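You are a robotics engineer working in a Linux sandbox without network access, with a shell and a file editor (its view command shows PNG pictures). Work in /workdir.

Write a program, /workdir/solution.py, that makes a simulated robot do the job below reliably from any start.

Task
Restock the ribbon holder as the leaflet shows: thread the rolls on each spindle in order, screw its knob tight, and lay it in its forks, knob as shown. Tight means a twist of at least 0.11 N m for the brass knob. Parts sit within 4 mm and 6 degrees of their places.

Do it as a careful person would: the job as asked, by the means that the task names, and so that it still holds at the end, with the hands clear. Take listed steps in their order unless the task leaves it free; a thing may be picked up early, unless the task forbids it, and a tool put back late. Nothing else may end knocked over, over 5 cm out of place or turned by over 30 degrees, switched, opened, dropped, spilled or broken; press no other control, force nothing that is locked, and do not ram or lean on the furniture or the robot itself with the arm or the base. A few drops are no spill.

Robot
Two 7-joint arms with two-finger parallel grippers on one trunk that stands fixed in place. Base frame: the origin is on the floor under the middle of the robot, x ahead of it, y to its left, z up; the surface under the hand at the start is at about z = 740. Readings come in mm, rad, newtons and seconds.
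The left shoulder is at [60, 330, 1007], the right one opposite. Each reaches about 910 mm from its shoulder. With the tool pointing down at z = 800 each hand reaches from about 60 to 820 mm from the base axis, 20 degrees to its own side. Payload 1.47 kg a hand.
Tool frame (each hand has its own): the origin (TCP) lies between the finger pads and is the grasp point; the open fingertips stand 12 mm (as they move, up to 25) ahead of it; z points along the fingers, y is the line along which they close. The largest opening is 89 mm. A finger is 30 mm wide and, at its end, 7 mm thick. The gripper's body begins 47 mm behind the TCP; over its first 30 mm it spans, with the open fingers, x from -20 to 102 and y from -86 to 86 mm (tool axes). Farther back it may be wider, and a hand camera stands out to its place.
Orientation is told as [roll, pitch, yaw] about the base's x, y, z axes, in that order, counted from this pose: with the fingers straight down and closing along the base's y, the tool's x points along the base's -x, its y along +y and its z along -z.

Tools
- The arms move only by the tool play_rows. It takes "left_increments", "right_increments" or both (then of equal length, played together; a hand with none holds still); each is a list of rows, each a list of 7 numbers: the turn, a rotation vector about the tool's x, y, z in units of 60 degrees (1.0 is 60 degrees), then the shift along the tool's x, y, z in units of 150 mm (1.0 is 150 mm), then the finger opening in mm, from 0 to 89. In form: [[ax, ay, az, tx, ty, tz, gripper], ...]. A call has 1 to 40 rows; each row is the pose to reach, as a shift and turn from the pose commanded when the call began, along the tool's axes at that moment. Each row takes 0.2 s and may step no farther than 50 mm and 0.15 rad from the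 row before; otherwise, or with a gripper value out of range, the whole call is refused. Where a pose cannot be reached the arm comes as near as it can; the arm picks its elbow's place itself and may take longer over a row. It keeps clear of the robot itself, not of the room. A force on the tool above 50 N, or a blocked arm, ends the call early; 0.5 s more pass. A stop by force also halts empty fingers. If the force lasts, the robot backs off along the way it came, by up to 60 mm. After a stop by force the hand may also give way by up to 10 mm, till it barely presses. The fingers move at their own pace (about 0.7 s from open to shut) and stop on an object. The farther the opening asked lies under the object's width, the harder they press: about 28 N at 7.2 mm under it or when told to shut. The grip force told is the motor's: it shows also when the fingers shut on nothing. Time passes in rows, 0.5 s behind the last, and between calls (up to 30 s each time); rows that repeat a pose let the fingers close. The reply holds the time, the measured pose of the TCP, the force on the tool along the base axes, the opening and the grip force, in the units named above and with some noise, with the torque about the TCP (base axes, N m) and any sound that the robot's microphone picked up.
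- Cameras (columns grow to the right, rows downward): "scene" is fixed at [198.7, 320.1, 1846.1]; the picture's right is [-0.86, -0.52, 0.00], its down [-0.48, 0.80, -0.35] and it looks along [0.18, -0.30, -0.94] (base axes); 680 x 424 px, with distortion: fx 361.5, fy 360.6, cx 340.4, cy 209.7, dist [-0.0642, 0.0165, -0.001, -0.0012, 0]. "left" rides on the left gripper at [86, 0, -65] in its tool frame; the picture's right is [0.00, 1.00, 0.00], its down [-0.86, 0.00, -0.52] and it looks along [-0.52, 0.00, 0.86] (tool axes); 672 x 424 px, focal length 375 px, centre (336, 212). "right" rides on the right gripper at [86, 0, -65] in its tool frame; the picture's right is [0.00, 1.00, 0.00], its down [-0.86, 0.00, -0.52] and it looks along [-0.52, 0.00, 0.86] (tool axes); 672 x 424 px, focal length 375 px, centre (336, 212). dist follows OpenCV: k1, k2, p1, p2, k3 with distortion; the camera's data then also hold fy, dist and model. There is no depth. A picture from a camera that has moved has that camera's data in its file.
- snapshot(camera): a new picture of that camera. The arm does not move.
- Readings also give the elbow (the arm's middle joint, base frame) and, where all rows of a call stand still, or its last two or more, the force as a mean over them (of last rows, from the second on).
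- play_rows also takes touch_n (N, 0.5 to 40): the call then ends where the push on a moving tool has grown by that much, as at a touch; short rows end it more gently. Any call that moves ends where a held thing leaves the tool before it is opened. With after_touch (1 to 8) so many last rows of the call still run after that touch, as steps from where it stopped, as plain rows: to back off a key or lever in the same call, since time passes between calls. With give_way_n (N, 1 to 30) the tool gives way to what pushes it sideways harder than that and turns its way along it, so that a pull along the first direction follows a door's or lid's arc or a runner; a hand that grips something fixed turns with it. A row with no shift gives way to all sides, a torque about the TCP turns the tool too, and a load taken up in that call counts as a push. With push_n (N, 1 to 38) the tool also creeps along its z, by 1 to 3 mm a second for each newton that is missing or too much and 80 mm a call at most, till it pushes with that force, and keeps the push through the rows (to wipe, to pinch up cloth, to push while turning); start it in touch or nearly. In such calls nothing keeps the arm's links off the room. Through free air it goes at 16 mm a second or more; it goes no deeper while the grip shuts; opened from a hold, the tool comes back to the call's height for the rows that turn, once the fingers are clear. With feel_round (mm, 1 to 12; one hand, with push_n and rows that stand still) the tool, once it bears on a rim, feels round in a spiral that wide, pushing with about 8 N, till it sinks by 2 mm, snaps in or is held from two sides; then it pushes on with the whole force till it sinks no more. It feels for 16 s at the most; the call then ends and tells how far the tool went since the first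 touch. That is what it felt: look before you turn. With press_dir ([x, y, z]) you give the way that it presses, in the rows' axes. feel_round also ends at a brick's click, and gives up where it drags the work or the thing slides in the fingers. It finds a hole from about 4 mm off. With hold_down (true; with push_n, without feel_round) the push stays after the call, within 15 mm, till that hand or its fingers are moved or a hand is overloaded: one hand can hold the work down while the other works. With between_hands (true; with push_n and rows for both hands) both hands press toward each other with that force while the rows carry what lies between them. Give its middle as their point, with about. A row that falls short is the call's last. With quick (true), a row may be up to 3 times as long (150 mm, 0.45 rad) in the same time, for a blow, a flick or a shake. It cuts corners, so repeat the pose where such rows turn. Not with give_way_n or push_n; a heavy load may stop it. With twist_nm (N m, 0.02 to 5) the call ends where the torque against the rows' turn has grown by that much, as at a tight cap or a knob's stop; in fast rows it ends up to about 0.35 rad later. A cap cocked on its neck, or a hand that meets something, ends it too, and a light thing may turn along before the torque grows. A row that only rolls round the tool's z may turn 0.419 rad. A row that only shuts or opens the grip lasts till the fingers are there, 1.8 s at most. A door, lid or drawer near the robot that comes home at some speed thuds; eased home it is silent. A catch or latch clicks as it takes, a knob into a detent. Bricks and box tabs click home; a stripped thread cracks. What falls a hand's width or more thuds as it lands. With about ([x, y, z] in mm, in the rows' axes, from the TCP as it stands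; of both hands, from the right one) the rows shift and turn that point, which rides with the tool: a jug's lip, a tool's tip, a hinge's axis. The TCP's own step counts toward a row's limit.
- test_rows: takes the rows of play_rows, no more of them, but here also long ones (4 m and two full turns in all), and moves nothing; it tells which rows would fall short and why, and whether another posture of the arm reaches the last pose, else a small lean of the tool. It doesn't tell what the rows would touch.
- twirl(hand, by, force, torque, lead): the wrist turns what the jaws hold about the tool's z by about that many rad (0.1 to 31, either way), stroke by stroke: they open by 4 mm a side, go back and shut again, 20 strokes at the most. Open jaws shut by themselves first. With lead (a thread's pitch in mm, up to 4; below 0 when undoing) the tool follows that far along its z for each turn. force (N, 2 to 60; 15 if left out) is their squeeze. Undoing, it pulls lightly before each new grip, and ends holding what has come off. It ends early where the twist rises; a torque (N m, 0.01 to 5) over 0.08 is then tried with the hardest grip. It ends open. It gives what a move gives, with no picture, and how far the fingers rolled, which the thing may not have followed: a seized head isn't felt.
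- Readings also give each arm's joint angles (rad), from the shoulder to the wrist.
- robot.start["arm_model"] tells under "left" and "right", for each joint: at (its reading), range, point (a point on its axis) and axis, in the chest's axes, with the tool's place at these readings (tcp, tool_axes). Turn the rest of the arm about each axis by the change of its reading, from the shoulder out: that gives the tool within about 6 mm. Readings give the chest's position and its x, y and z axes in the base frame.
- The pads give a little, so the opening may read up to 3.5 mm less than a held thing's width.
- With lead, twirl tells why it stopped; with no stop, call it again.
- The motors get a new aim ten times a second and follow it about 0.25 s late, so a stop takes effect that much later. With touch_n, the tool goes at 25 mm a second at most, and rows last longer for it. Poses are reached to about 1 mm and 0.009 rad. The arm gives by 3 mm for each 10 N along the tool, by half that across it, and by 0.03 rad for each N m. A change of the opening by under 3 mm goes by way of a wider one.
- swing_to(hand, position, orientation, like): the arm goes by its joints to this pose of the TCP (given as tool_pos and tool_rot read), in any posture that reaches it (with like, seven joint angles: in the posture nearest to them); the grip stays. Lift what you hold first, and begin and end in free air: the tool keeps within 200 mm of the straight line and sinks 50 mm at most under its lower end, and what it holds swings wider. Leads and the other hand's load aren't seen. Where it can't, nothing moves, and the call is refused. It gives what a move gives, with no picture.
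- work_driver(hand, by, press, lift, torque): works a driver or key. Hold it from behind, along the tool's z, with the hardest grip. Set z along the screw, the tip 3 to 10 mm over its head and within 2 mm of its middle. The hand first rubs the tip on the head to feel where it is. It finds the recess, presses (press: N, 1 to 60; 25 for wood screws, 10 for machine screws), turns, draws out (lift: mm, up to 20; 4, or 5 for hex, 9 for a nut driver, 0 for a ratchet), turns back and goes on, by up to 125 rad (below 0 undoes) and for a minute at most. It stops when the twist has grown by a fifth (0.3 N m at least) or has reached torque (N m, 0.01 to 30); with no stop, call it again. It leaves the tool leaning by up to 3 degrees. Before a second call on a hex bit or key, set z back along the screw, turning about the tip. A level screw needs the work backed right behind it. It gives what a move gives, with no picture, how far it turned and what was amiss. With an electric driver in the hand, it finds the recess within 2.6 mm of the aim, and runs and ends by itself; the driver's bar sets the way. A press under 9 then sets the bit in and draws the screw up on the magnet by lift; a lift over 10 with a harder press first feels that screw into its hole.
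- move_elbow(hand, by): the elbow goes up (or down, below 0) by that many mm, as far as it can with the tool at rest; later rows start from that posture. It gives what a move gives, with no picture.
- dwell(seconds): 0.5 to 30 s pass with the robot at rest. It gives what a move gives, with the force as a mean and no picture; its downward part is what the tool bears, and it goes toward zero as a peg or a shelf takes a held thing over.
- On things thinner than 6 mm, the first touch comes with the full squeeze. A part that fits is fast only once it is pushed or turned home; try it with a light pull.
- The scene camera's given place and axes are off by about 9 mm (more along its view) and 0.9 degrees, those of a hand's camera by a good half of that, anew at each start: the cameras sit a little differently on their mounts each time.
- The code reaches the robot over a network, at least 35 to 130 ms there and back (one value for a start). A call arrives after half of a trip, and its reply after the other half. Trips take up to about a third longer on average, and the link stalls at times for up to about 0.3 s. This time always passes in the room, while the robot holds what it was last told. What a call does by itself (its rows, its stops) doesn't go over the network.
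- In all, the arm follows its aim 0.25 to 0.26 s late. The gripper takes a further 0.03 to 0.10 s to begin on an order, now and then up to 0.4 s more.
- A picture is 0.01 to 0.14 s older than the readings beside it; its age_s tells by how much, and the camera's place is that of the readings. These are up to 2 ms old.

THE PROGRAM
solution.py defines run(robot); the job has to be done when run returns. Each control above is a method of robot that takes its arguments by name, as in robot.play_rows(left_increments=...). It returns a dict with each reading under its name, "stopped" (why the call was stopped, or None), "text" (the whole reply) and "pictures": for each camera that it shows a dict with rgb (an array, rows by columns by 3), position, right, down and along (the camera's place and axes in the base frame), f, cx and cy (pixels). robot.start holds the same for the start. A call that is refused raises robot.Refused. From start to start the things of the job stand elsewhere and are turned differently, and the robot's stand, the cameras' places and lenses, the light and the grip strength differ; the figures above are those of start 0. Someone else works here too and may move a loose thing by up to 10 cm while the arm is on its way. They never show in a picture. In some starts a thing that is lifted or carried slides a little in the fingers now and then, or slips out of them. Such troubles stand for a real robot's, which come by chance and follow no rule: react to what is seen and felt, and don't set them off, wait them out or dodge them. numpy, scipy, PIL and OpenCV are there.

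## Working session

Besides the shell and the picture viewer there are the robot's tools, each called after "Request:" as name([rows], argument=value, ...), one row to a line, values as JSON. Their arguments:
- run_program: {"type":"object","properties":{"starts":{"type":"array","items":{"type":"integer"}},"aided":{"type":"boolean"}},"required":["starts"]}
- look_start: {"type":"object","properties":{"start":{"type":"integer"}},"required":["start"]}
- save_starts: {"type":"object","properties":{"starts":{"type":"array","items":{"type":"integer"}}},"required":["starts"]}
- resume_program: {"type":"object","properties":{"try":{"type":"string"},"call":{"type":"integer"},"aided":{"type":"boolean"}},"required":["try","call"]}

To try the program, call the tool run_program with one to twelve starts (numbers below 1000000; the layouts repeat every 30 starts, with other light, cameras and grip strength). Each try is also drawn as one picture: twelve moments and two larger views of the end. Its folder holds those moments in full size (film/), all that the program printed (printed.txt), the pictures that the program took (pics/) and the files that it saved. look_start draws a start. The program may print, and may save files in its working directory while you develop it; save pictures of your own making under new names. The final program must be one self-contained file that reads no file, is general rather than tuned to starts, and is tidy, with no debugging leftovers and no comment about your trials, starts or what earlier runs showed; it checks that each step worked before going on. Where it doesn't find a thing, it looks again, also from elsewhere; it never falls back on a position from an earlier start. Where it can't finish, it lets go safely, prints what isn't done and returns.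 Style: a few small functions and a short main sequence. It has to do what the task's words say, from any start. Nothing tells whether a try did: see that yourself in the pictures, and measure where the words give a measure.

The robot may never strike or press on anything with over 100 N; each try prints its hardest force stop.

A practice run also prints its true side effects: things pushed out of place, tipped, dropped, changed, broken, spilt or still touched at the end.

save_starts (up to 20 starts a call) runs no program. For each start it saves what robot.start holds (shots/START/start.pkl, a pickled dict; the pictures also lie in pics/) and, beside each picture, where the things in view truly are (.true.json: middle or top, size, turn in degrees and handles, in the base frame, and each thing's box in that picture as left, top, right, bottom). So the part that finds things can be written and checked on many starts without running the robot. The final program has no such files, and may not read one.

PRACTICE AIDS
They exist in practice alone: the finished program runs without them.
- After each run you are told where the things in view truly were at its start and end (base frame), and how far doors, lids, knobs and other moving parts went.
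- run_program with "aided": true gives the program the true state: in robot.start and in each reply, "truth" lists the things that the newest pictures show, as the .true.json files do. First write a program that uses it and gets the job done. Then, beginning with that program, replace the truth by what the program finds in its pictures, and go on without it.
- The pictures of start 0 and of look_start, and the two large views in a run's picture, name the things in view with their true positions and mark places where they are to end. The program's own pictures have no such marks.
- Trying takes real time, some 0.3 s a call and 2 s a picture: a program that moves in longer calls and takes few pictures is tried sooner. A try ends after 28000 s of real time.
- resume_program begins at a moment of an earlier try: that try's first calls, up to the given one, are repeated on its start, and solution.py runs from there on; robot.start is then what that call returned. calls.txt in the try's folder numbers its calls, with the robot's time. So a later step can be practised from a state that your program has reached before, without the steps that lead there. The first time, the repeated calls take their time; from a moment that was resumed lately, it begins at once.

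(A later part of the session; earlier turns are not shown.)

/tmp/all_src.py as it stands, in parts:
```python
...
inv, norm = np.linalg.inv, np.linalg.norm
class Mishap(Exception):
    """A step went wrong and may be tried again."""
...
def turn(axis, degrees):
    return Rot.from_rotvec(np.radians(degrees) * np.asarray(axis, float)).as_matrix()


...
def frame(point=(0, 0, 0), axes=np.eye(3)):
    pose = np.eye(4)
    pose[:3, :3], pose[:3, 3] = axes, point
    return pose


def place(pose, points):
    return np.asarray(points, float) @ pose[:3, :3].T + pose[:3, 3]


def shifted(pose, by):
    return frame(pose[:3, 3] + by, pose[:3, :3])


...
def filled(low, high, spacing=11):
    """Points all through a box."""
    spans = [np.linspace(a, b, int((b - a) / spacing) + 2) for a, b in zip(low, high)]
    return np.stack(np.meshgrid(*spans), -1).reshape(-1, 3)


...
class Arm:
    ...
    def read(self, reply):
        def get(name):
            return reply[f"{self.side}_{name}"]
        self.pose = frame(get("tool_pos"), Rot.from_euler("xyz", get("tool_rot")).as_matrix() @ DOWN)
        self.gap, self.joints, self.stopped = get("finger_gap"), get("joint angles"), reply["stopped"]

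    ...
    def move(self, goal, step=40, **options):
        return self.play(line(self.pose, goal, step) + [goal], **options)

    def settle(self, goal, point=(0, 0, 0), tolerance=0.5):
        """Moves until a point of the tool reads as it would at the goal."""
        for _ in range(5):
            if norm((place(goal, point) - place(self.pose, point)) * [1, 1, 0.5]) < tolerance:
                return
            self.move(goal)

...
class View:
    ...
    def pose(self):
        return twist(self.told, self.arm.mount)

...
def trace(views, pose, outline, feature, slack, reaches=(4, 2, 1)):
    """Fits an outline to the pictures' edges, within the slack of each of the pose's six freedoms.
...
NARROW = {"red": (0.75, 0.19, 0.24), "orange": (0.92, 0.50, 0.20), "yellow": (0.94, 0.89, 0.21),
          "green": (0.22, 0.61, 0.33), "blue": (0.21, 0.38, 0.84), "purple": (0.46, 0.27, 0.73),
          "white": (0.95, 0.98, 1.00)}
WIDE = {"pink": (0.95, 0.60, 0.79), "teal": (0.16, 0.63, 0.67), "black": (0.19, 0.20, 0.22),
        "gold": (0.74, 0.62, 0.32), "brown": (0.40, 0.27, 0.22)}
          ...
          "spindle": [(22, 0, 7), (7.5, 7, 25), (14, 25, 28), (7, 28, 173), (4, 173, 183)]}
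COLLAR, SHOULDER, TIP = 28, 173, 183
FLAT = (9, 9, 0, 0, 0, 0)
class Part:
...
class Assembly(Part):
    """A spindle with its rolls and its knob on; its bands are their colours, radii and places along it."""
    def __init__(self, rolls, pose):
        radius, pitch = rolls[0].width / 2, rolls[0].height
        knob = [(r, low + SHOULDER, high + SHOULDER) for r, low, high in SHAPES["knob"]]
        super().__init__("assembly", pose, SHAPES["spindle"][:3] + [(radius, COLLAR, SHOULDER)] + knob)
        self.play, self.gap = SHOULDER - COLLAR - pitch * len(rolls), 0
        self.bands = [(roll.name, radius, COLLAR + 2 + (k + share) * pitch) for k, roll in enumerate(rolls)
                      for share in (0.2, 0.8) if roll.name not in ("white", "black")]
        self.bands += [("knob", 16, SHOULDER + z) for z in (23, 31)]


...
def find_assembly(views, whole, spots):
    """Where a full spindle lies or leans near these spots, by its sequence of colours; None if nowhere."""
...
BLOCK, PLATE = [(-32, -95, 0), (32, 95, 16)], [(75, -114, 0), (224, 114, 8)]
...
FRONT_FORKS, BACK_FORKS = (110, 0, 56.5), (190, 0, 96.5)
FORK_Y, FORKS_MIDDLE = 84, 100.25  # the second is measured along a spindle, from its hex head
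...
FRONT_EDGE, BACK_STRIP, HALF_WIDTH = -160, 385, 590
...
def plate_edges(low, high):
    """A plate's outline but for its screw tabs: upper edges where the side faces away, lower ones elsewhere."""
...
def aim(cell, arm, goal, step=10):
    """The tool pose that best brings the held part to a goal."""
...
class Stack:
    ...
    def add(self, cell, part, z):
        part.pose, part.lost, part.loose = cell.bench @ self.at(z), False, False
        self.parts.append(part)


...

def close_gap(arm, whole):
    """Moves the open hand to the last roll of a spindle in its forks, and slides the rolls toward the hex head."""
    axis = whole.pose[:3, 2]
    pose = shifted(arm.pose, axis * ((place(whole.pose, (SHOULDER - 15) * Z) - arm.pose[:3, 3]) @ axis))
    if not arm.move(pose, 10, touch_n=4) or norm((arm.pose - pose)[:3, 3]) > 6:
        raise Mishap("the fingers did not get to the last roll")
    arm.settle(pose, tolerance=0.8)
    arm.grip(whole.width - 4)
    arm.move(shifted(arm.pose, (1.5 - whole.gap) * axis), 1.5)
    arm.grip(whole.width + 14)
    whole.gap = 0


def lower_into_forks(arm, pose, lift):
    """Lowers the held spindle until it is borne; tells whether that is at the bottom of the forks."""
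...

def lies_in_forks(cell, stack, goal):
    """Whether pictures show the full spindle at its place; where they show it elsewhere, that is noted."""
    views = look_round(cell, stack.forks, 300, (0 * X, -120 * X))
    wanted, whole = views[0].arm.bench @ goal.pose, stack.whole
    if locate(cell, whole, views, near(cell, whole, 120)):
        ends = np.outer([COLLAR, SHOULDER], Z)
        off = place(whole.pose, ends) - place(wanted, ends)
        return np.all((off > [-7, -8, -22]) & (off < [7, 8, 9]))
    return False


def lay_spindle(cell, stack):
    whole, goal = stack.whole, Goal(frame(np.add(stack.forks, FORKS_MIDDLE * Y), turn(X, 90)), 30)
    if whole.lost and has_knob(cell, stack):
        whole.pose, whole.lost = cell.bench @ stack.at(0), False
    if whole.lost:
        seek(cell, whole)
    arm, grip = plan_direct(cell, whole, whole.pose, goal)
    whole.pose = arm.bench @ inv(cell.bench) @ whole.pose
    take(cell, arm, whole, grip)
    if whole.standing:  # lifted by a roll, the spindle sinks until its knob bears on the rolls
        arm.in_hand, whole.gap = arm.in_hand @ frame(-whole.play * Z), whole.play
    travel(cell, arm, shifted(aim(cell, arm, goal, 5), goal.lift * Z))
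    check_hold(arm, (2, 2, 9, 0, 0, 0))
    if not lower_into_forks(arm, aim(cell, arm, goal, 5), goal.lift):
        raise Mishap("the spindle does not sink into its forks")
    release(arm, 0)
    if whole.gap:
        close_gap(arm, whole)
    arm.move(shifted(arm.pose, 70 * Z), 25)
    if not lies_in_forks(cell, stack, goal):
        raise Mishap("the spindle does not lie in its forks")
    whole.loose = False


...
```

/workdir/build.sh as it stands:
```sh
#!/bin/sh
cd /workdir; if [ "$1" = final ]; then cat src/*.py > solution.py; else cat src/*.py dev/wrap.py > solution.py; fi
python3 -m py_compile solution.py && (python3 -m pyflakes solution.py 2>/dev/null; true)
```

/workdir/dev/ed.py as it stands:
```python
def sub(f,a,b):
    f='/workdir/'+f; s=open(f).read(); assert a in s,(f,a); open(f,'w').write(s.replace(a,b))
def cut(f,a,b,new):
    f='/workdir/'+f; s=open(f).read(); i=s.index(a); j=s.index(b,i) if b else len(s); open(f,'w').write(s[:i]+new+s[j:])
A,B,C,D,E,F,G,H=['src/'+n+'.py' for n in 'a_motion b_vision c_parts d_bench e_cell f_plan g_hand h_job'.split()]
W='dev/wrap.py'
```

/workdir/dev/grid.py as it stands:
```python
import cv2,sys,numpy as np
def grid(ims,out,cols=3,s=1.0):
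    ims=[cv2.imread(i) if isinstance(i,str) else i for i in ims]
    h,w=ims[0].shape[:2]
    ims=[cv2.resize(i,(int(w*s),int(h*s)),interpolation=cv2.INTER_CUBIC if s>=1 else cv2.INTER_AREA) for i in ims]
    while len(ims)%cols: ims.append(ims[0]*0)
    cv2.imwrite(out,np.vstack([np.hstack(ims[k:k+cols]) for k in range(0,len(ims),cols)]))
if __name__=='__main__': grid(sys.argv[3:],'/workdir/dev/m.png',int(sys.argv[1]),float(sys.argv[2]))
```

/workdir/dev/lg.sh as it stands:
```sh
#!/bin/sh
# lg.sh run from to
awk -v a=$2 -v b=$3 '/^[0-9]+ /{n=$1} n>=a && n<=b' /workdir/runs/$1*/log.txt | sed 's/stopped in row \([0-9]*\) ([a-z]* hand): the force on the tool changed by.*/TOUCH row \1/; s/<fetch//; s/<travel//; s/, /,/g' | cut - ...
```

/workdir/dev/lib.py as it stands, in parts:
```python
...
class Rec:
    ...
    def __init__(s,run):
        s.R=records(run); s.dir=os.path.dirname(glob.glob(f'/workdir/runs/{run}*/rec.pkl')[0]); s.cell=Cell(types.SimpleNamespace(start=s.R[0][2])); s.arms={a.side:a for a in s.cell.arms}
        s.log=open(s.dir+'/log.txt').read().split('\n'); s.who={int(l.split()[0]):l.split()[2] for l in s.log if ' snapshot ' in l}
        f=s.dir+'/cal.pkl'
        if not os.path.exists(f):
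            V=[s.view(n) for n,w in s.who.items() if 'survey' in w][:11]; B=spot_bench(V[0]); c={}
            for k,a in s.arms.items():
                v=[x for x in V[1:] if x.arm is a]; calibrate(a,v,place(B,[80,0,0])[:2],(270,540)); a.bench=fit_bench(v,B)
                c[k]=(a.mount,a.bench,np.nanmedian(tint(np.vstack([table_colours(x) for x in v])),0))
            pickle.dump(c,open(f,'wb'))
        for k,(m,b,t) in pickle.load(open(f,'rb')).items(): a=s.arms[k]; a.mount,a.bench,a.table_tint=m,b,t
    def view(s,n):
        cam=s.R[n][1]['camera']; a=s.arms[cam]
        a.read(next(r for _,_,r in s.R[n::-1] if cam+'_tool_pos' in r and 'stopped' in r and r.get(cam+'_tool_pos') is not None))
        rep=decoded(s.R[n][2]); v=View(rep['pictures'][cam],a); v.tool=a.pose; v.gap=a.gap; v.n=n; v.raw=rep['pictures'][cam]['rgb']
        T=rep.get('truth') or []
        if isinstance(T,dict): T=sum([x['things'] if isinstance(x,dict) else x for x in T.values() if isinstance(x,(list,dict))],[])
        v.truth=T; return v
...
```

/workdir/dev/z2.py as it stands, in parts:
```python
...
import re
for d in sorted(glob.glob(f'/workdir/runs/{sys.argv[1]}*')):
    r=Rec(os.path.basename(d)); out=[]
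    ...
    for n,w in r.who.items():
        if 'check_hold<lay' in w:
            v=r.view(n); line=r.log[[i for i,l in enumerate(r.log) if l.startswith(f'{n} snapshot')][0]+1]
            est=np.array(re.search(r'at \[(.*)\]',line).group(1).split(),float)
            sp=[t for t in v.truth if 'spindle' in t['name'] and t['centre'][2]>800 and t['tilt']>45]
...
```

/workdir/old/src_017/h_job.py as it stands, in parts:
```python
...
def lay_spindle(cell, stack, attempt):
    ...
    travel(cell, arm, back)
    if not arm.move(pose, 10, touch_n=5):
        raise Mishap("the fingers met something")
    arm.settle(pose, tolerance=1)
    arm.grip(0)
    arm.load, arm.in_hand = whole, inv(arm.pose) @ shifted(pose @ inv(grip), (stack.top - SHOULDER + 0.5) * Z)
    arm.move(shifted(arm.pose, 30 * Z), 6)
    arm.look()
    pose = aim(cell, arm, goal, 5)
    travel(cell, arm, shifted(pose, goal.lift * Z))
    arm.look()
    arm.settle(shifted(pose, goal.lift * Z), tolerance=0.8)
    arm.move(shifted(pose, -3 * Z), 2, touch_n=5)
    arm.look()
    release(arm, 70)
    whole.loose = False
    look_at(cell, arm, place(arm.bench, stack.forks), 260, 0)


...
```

```bash
cd /workdir/dev; cat > z3.py <<'E'
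from lib import *
import re
for d in sorted(glob.glob(f'/workdir/runs/{sys.argv[1]}*')):
    r=Rec(os.path.basename(d))
    B=r.arms['left'].bench[:2,3]; T=np.round((B-20)/50)*50+20
    who={int(l.split()[0]):l for l in r.log if l[:1].isdigit()}
    for n,w in r.who.items():
        if 'check_hold<lay' in w:
            v=r.view(n); a=v.arm; line=r.log[[i for i,l in enumerate(r.log) if l.startswith(f'{n} snapshot')][0]+1]
            est=np.array(re.search(r'at \[(.*)\]',line).group(1).split(),float)
            sp=max([t for t in v.truth if 'spindle' in t['name'] and t['centre'][2]>800 and t['tilt']>45],key=lambda t:t['centre'][2])
            loc=place(inv(v.tool),est-91.5*Y); err=est[1]-91.5-sp['centre'][1]; ys=[]; m=n+1
            while 'release' not in who[m]: a.read(r.R[m][2]); ys.append(place(a.pose,loc)[1]-T[1]); m+=1
            a.read(r.R[m][2]); rel=place(a.pose,loc)[1]-T[1]; y0=a.pose[1,3]; gs=[]
            while 'lies_in' not in who[m]:
                a.read(r.R[m][2]); m+=1
                if 'close_gap' in who[m-1]: gs.append(a.pose[1,3]-y0)
            while 'snapshot' not in who[m]: m+=1
            t=min([t for t in r.view(m).truth if 'spindle' in t['name']],key=lambda t:norm(np.subtract(t['centre'],sp['centre'])))
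            print(os.path.basename(d)[4:],a.side[0],f'aim {8.75+a.bench[1,3]-T[1]:.1f} steps',np.array(ys),f'rel {rel:.1f} esterr {err:.1f} pred {rel-err:.1f} end {t["centre"][1]-T[1]}  push {gs[-1]-gs[-3]:.1f}')
E
timeout 550 python3 z3.py 026
```

```text
start100 l aim 8.3 steps [7.8 9.1 9.3 8.6 8.8] rel 9.2 esterr 1.1 pred 8.1 end 7.0  push 4.4
start100 r aim 7.9 steps [7.6 8.1 8.3] rel 8.1 esterr 0.6 pred 7.5 end 8.0  push 5.1
start102 l aim 8.9 steps [9.6 9.5] rel 9.3 esterr 0.4 pred 8.9 end 9.0  push 6.2
start102 l aim 8.9 steps [8.3 9. ] rel 9.1 esterr -0.1 pred 9.2 end 10.0  push 4.9
start104 l aim 9.1 steps [9.1 8.7] rel 9.0 esterr 0.4 pred 8.6 end 7.0  push 6.5
start104 l aim 9.1 steps [ 8.7 10.   8.5] rel 8.7 esterr -0.3 pred 9.0 end 9.0  push 4.8
start106 l aim 7.6 steps [7.5 7.9] rel 7.7 esterr 1.0 pred 6.7 end 6.0  push 7.3
start106 l aim 7.6 steps [7.1 8.6 7.6 7.6] rel 7.6 esterr 0.3 pred 7.3 end 7.0  push 4.1
start107 l aim 8.5 steps [8.5 8. ] rel 8.7 esterr 1.5 pred 7.2 end 6.0  push 6.6
start107 l aim 8.5 steps [8.4 8.3] rel 8.3 esterr 0.4 pred 7.9 end 8.0  push 6.2
start108 l aim 8.2 steps [7.6 7.5 6.5] rel 6.9 esterr 1.3 pred 5.6 end 4.0  push 5.7
start108 l aim 8.2 steps [7.3 7.3] rel 7.3 esterr 0.2 pred 7.1 end 5.0  push 4.1
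start109 l aim 7.6 steps [7.4 7.6] rel 7.5 esterr 0.0 pred 7.5 end 8.0  push 6.7
start109 r aim 8.9 steps [8.8 9.3] rel 9.0 esterr 1.2 pred 7.8 end 9.0  push 4.0
start95 l aim 8.4 steps [7.8 8.4 6.6] rel 6.5 esterr 1.3 pred 5.2 end 5.0  push 6.2
start95 l aim 8.4 steps [7.8 4.3 4.9 5.2 5.3 6.4] rel 6.7 esterr 0.2 pred 6.5 end 5.0  push 5.4
start96 l aim 9.4 steps [ 9.9 10.2 10.3  9.9  9.4] rel 10.2 esterr -0.1 pred 10.3 end 9.0  push 5.7
start96 l aim 9.4 steps [10.4  9.8 10.8] rel 11.6 esterr -0.1 pred 11.7 end 11.0  push 4.4
start97 l aim 9.7 steps [9.3 9.9] rel 9.7 esterr 1.2 pred 8.5 end 8.0  push 6.1
start97 l aim 9.7 steps [ 9.5 10.3] rel 10.3 esterr 0.8 pred 9.5 end 10.0  push 5.0
start98 l aim 7.4 steps [7.9 5.9] rel 5.9 esterr 0.2 pred 5.7 end 5.0  push 6.7
start98 r aim 7.6 steps [7.6 7.1] rel 7.1 esterr -0.6 pred 7.7 end 8.0  push 4.1
start99 l aim 9.0 steps [7.2 7.6 9.6 9.5 8.  9.4 7.3] rel 7.3 esterr 1.8 pred 5.5 end 6.0  push 6.3
start99 l aim 9.0 steps [9.7 9.1 8.3] rel 8.5 esterr 1.2 pred 7.3 end 8.0  push 4.3
```

```bash
cd /workdir/dev; ./lg.sh 026_start95 0 999 150 | grep "lower_into" | tail -7; cat > z4.py <<'E'
from lib import *
import re
edges=np.r_[plate_edges(*BLOCK), plate_edges(*PLATE)]; ims=[]; E=[]
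for d in sorted(glob.glob(f'/workdir/runs/{sys.argv[1]}*')):
    r=Rec(os.path.basename(d))
    B=r.arms['left'].bench[:2,3]; T=np.round((B-20)/50)*50+20
    for n,w in r.who.items():
        if 'check_hold<lay' in w:
            v=r.view(n); a=v.arm; line=r.log[[i for i,l in enumerate(r.log) if l.startswith(f'{n} snapshot')][0]+1]
            est=np.array(re.search(r'at \[(.*)\]',line).group(1).split(),float)
            sp=max([t for t in v.truth if 'spindle' in t['name'] and t['centre'][2]>800 and t['tilt']>45],key=lambda t:t['centre'][2])
            err=est[1]-91.5-sp['centre'][1]
            b,sh=trace([v],a.bench,edges,darkness,(2,2,0,0,0,0),(3,2,1))
            ms=[m for m in r.who if m>n and 'lies_in' in r.who[m]][:2]; V=[r.view(m) for m in ms]
            l2=r.log[[i for i,l in enumerate(r.log) if l.startswith(f'{ms[1]} snapshot')][0]+1]
            mid=np.array(re.search(r'array\(\[(.*?)\]',l2).group(1).split(','),float)
            t=min([t for t in V[0].truth if 'spindle' in t['name']],key=lambda t:norm(np.subtract(t['centre'],sp['centre'])))
            b2,sh2=trace(V,V[0].arm.bench,edges,darkness,(2,2,0,0,0,0),(3,2,1))
            e2=mid[1]+11.5-t['centre'][1]
            E.append([err,a.bench[1,3]-T[1],b[1,3]-T[1],err-(a.bench[1,3]-T[1]),err-(b[1,3]-T[1]),e2,b2[1,3]-T[1],e2-(b2[1,3]-T[1]),e2-(V[0].arm.bench[1,3]-T[1])])
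            print(os.path.basename(d)[4:],a.side[0],np.array(E[-1]),round(sh,2),round(sh2,2))
            if len(ims)<4: ims+= [cv2.cvtColor(x.raw,cv2.COLOR_RGB2BGR) for x in (v,V[0])]
E=np.array(E); np.set_printoptions(precision=2)
for k in 0,1: print(E[k::2].mean(0),E[k::2].std(0))
montage(ims,'m.png',2,1)
E
timeout 550 python3 z4.py 026
```

```text
263 t692 l move<lower_into_forks<lay_spindle 22 [580.4,-41.6,803.8] F [-0.2,0.2,0.3] gap 51.7 q [1.1,0.9,-0.6,1.4,0.3,1.0,-1.0] ez 1161 TOUCH row 21
393 t1100 l move<lower_into_forks<lay_spindle 2 [659.6,-33.9,871.4] F [-1.1,0.9,-4.1] gap 57.5 q [0.9,0.7,-0.4,1.4,0.1,0.7,-1.0] ez 1192 
394 t1103 l move<lower_into_forks<lay_spindle 21 [660.4,-37.4,853.2] F [-1.6,0.2,-3.8] gap 57.5 q [0.9,0.8,-0.4,1.4,0.1,0.7,-1.0] ez 1186 TOUCH row 11
395 t1104 l move<lower_into_forks<lay_spindle 2 [660.3,-36.8,872.2] F [-0.5,0.1,-4.7] gap 57.5 q [0.9,0.7,-0.4,1.4,0.1,0.7,-1.0] ez 1192 
396 t1105 l move<settle<lower_into_forks<lay_spindle 2 [660.4,-36.5,870.6] F [-0.4,0.2,-3.7] gap 57.5 q [0.9,0.7,-0.4,1.4,0.1,0.7,-1.0] ez 1191 
397 t1106 l move<settle<lower_into_forks<lay_spindle 2 [659.1,-36.4,872.5] F [-0.2,-0.6,-4.1] gap 57.5 q [0.9,0.7,-0.4,1.4,0.1,0.7,-1.0] ez 1191 
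398 t1111 l move<lower_into_forks<lay_spindle 22 [656.5,-35.3,842.4] F [0.2,0.1,-0.3] gap 57.5 q [0.9,0.8,-0.4,1.5,0.1,0.7,-1.0] ez 1185 TOUCH row 19
start100 l [ 1.1 -0.4 -0.4  1.5  1.5  1.9  0.1  1.8  2.3] 0.6 0.8
start100 r [ 0.6 -0.9 -0.9  1.5  1.5  2.7 -1.1  3.8  3.6] 0.02 0.48
start102 l [ 0.4  0.2  0.2  0.2  0.2  2.  -0.8  2.8  1.8] 0.43 0.89
start102 l [-0.1  0.2  0.2 -0.3 -0.3  1.8 -0.7  2.5  1.6] 0.16 0.51
start104 l [ 0.4  0.4  0.4  0.   0.   3.1 -0.5  3.6  2.7] 0.58 0.82
start104 l [-0.3  0.4  0.4 -0.7 -0.7  2.2 -0.4  2.6  1.8] 0.0 0.57
start106 l [ 1.  -1.1 -1.1  2.1  2.1  2.3 -1.7  4.   3.4] 0.32 0.88
start106 l [ 0.3 -1.1 -1.1  1.4  1.4  2.4 -1.8  4.2  3.5] 0.03 0.54
start107 l [ 1.5 -0.2 -0.2  1.7  1.7  2.8 -0.7  3.5  3. ] 0.39 0.83
start107 l [ 0.4 -0.2 -0.2  0.6  0.6  2.5 -0.7  3.2  2.7] 0.15 0.5
start108 l [ 1.3 -0.5 -0.5  1.8  1.8  1.6 -0.9  2.5  2.1] 0.27 0.75
start108 l [ 0.2 -0.5 -0.5  0.7  0.7  3.1 -0.1  3.2  3.6] 0.03 0.44
start109 l [ 0.  -1.2 -1.9  1.2  1.9  1.4 -0.6  2.   2.6] 0.53 0.78
start109 r [ 1.2  0.2  0.2  1.   1.   1.8 -0.2  2.   1.6] 0.01 0.5
start95 l [ 1.3 -0.4 -0.4  1.7  1.7  2.9 -0.3  3.2  3.3] 0.55 0.74
start95 l [ 0.2 -0.4 -0.2  0.6  0.4  3.7 -0.6  4.3  4.1] 0.01 0.38
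start96 l [-0.1  0.6  0.6 -0.7 -0.7  2.8  0.4  2.4  2.2] 0.39 0.73
start96 l [-0.1  0.6  1.8 -0.7 -1.9  2.1  0.2  1.9  1.5] 0.04 0.53
start97 l [1.2 0.9 0.  0.3 1.2 3.2 0.7 2.5 2.3] 0.43 0.75
start97 l [ 0.8  0.9  0.9 -0.1 -0.1  3.   0.7  2.3  2.1] 0.03 0.5
start98 l [ 0.2 -1.4 -3.1  1.6  3.3  3.4 -1.   4.4  4.8] 0.52 0.82
start98 r [-0.6 -1.1 -1.1  0.5  0.5  1.9 -1.5  3.4  3. ] 0.11 0.4
start99 l [ 1.8  0.2  0.3  1.6  1.5  1.7 -0.7  2.4  1.5] 0.45 0.89
start99 l [ 1.2  0.2  0.2  1.   1.   1.9 -0.8  2.7  1.7] 0.08 0.55
[ 0.84 -0.24 -0.51  1.08  1.35  2.42 -0.51  2.93  2.66] [0.6  0.7  1.01 0.86 1.02 0.66 0.63 0.79 0.84]
[ 0.32 -0.15 -0.04  0.46  0.35  2.43 -0.6   3.03  2.57] [0.54 0.65 0.8  0.72 0.91 0.58 0.67 0.78 0.92]
```

View /workdir/dev/m.png

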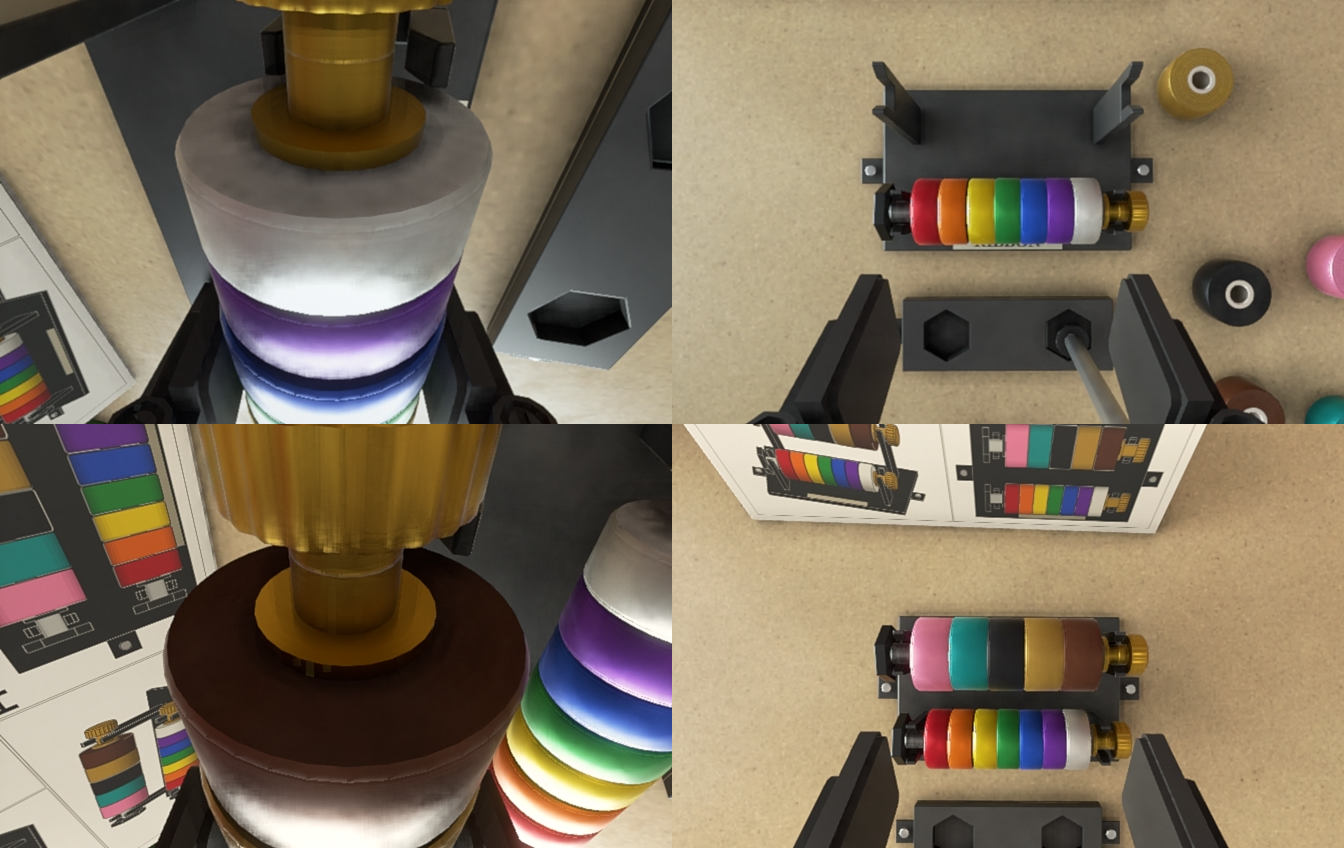

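```bash
cd /workdir/dev; cat > e.py <<'E'
from ed import *
sub(C,'COLLAR, SHOULDER, TIP = 28, 173, 183','COLLAR, SHOULDER, TIP = 28, 172.3, 183')
sub(C,'COLLAR + 2 + (k + share) * pitch','COLLAR + (k + share) * pitch')
sub(H,'(1.5 - whole.gap) * axis','(1 - whole.gap) * axis')
sub(H,'''def lies_in_forks(cell, stack, goal):''','''def centre_in_forks(arm, pose):
    """Lifts the held spindle a little and sets it down again, until it lies midway between its forks."""
    axis = (pose @ arm.in_hand)[:3, 2]
    for _ in range(3):
        off = (pose - arm.pose)[:3, 3] @ axis
        if abs(off) < 0.6:
            return
        arm.move(shifted(arm.pose, 6 * Z), 3)
        arm.settle(shifted(arm.pose, axis * ((pose - arm.pose)[:3, 3] @ axis)), tolerance=0.4)
        arm.move(shifted(arm.pose, -9 * Z), 1.5, touch_n=4)


def lies_in_forks(cell, stack, goal):''')
sub(H,'''        off = (pose - arm.pose)[:3, 3] @ axis
        if abs(off) < 0.6:
''','''        if abs((pose - arm.pose)[:3, 3] @ axis) < 0.6:
''')
sub(H,'''    if not lower_into_forks(arm, aim(cell, arm, goal, 5), goal.lift):
        raise Mishap("the spindle does not sink into its forks")
''','''    pose = aim(cell, arm, goal, 5)
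    if not lower_into_forks(arm, pose, goal.lift):
        raise Mishap("the spindle does not sink into its forks")
    centre_in_forks(arm, pose)
''')
sub(H,'(off > [-7, -8, -22]) & (off < [7, 8, 9])','(off > [-7, -3.5, -22]) & (off < [7, 3.5, 9])')
E
python3 e.py; cd ..; grep -n "SHOULDER" src/*.py | cut -c1-170; cd dev; cat > z5.py <<'E'
from lib import *
E=[]
for d in sorted(sum((glob.glob(f'/workdir/runs/{p}*') for p in sys.argv[1:]),[])):
    try: r=Rec(os.path.basename(d))
    except Exception as e: continue
    B=r.arms['left'].bench; T=np.round((B[:2,3]-20)/50)*50+20
    ms=[m for m in r.who if 'lies_in' in r.who[m]]
    if len(ms)!=4: continue
    spots=place(B, filled((FRONT_EDGE, -HALF_WIDTH, 0), (BACK_STRIP, HALF_WIDTH, 0), 5)[::2]); row=[]
    for names,forks,mm in (NARROW,FRONT_FORKS,ms[:2]),(WIDE,BACK_FORKS,ms[2:]):
        V=[r.view(m) for m in mm]; wanted=V[0].arm.bench@frame(np.add(forks, FORKS_MIDDLE * Y), turn(X, 90))
        whole=Assembly([Part(n) for n in names],wanted)
        pose=find_assembly(V,whole,spots[norm((spots-whole.middle)[:,:2],axis=1)<120])
        t=min([t for t in V[0].truth if 'spindle' in t['name']],key=lambda t:norm(np.subtract(t['centre'],whole.middle)))
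        ends=np.outer([COLLAR,SHOULDER],Z); off=place(pose,ends)-place(wanted,ends); true=t['centre'][1]-T[1]-8.75
        row.append([true,*(off[:,1]-true),*off[:,0],*off[:,2]])
    E+=row
E=np.array(E); np.set_printoptions(precision=2); print(len(E))
for k in 0,1: print(E[k::2].mean(0),E[k::2].std(0),E[k::2].min(0),E[k::2].max(0),sep='\n')
E
timeout 570 python3 z5.py 026 > o1.txt & timeout 570 python3 z5.py 021 020 > o2.txt; wait; cat o1.txt o2.txt
```

```text
src/c_parts.py:18:COLLAR, SHOULDER, TIP = 28, 172.3, 183
src/c_parts.py:59:        knob = [(r, low + SHOULDER, high + SHOULDER) for r, low, high in SHAPES["knob"]]
src/c_parts.py:60:        super().__init__("assembly", pose, SHAPES["spindle"][:3] + [(radius, COLLAR, SHOULDER)] + knob)
src/c_parts.py:61:        self.play, self.gap = SHOULDER - COLLAR - pitch * len(rolls), 0
src/c_parts.py:64:        self.bands += [("knob", 16, SHOULDER + z) for z in (23, 31)]
src/c_parts.py:81:        return np.r_[round_edge(14, SHOULDER + 3, facing=-1), round_edge(14, SHOULDER, facing=1)], brassiness
src/h_job.py:44:    head = stack.socket + np.vstack([circle(radius, SHOULDER + 30) for radius in (6, 10, 14)])
src/h_job.py:107:        if place(inv(arm.bench @ stack.at(SHOULDER)) @ arm.pose, arm.in_hand[:3, 3])[2] < -8:
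src/h_job.py:158:    goal = Goal(stack.at(SHOULDER + 3), 12, stack.parts)
src/h_job.py:184:    stack.add(cell, knob, SHOULDER)
src/h_job.py:192:    pose = shifted(arm.pose, axis * ((place(whole.pose, (SHOULDER - 15) * Z) - arm.pose[:3, 3]) @ axis))
src/h_job.py:231:        ends = np.outer([COLLAR, SHOULDER], Z)
24
[-2.08  1.22  1.23 -0.15  0.17 -0.76 -1.42]
[1.55 0.82 0.82 0.81 0.81 1.36 1.05]
[-4.75  0.14  0.14 -1.48 -1.17 -2.87 -3.66]
[0.25 3.11 3.12 1.17 1.55 0.81 0.66]
[-0.58  1.58  1.66  0.13  0.39 -4.62 -0.62]
[1.77 0.89 0.92 0.96 1.02 2.48 0.78]
[-3.75  0.36  0.38 -1.41 -1.16 -9.7  -1.89]
[ 2.25  2.88  3.    1.81  1.72 -1.74  0.68]
42
[-1.08  0.62  0.64  0.24  0.59 -0.23 -2.15]
[1.04 1.01 1.   0.73 0.83 0.92 1.24]
[-2.75 -1.25 -1.2  -1.14 -1.08 -2.02 -4.91]
[1.25 3.61 3.61 1.48 2.57 1.35 0.28]
[-0.75  1.78  1.81  0.31  0.37 -3.75 -1.02]
[1.35 1.11 1.1  0.95 1.   1.75 0.84]
[-2.75 -0.12  0.03 -1.52 -1.45 -8.   -2.76]
[ 2.25  4.82  4.83  2.07  1.82 -1.08  0.81]
```

```bash
cd /workdir/dev; cat > e.py <<'E'
from ed import *
sub(H,'(off > [-7, -3.5, -22]) & (off < [7, 3.5, 9])','(off > [-7, -8, -22]) & (off < [7, 8, 9])')
E
python3 e.py; cd ..; ./build.sh
```

```text
(no output)
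```

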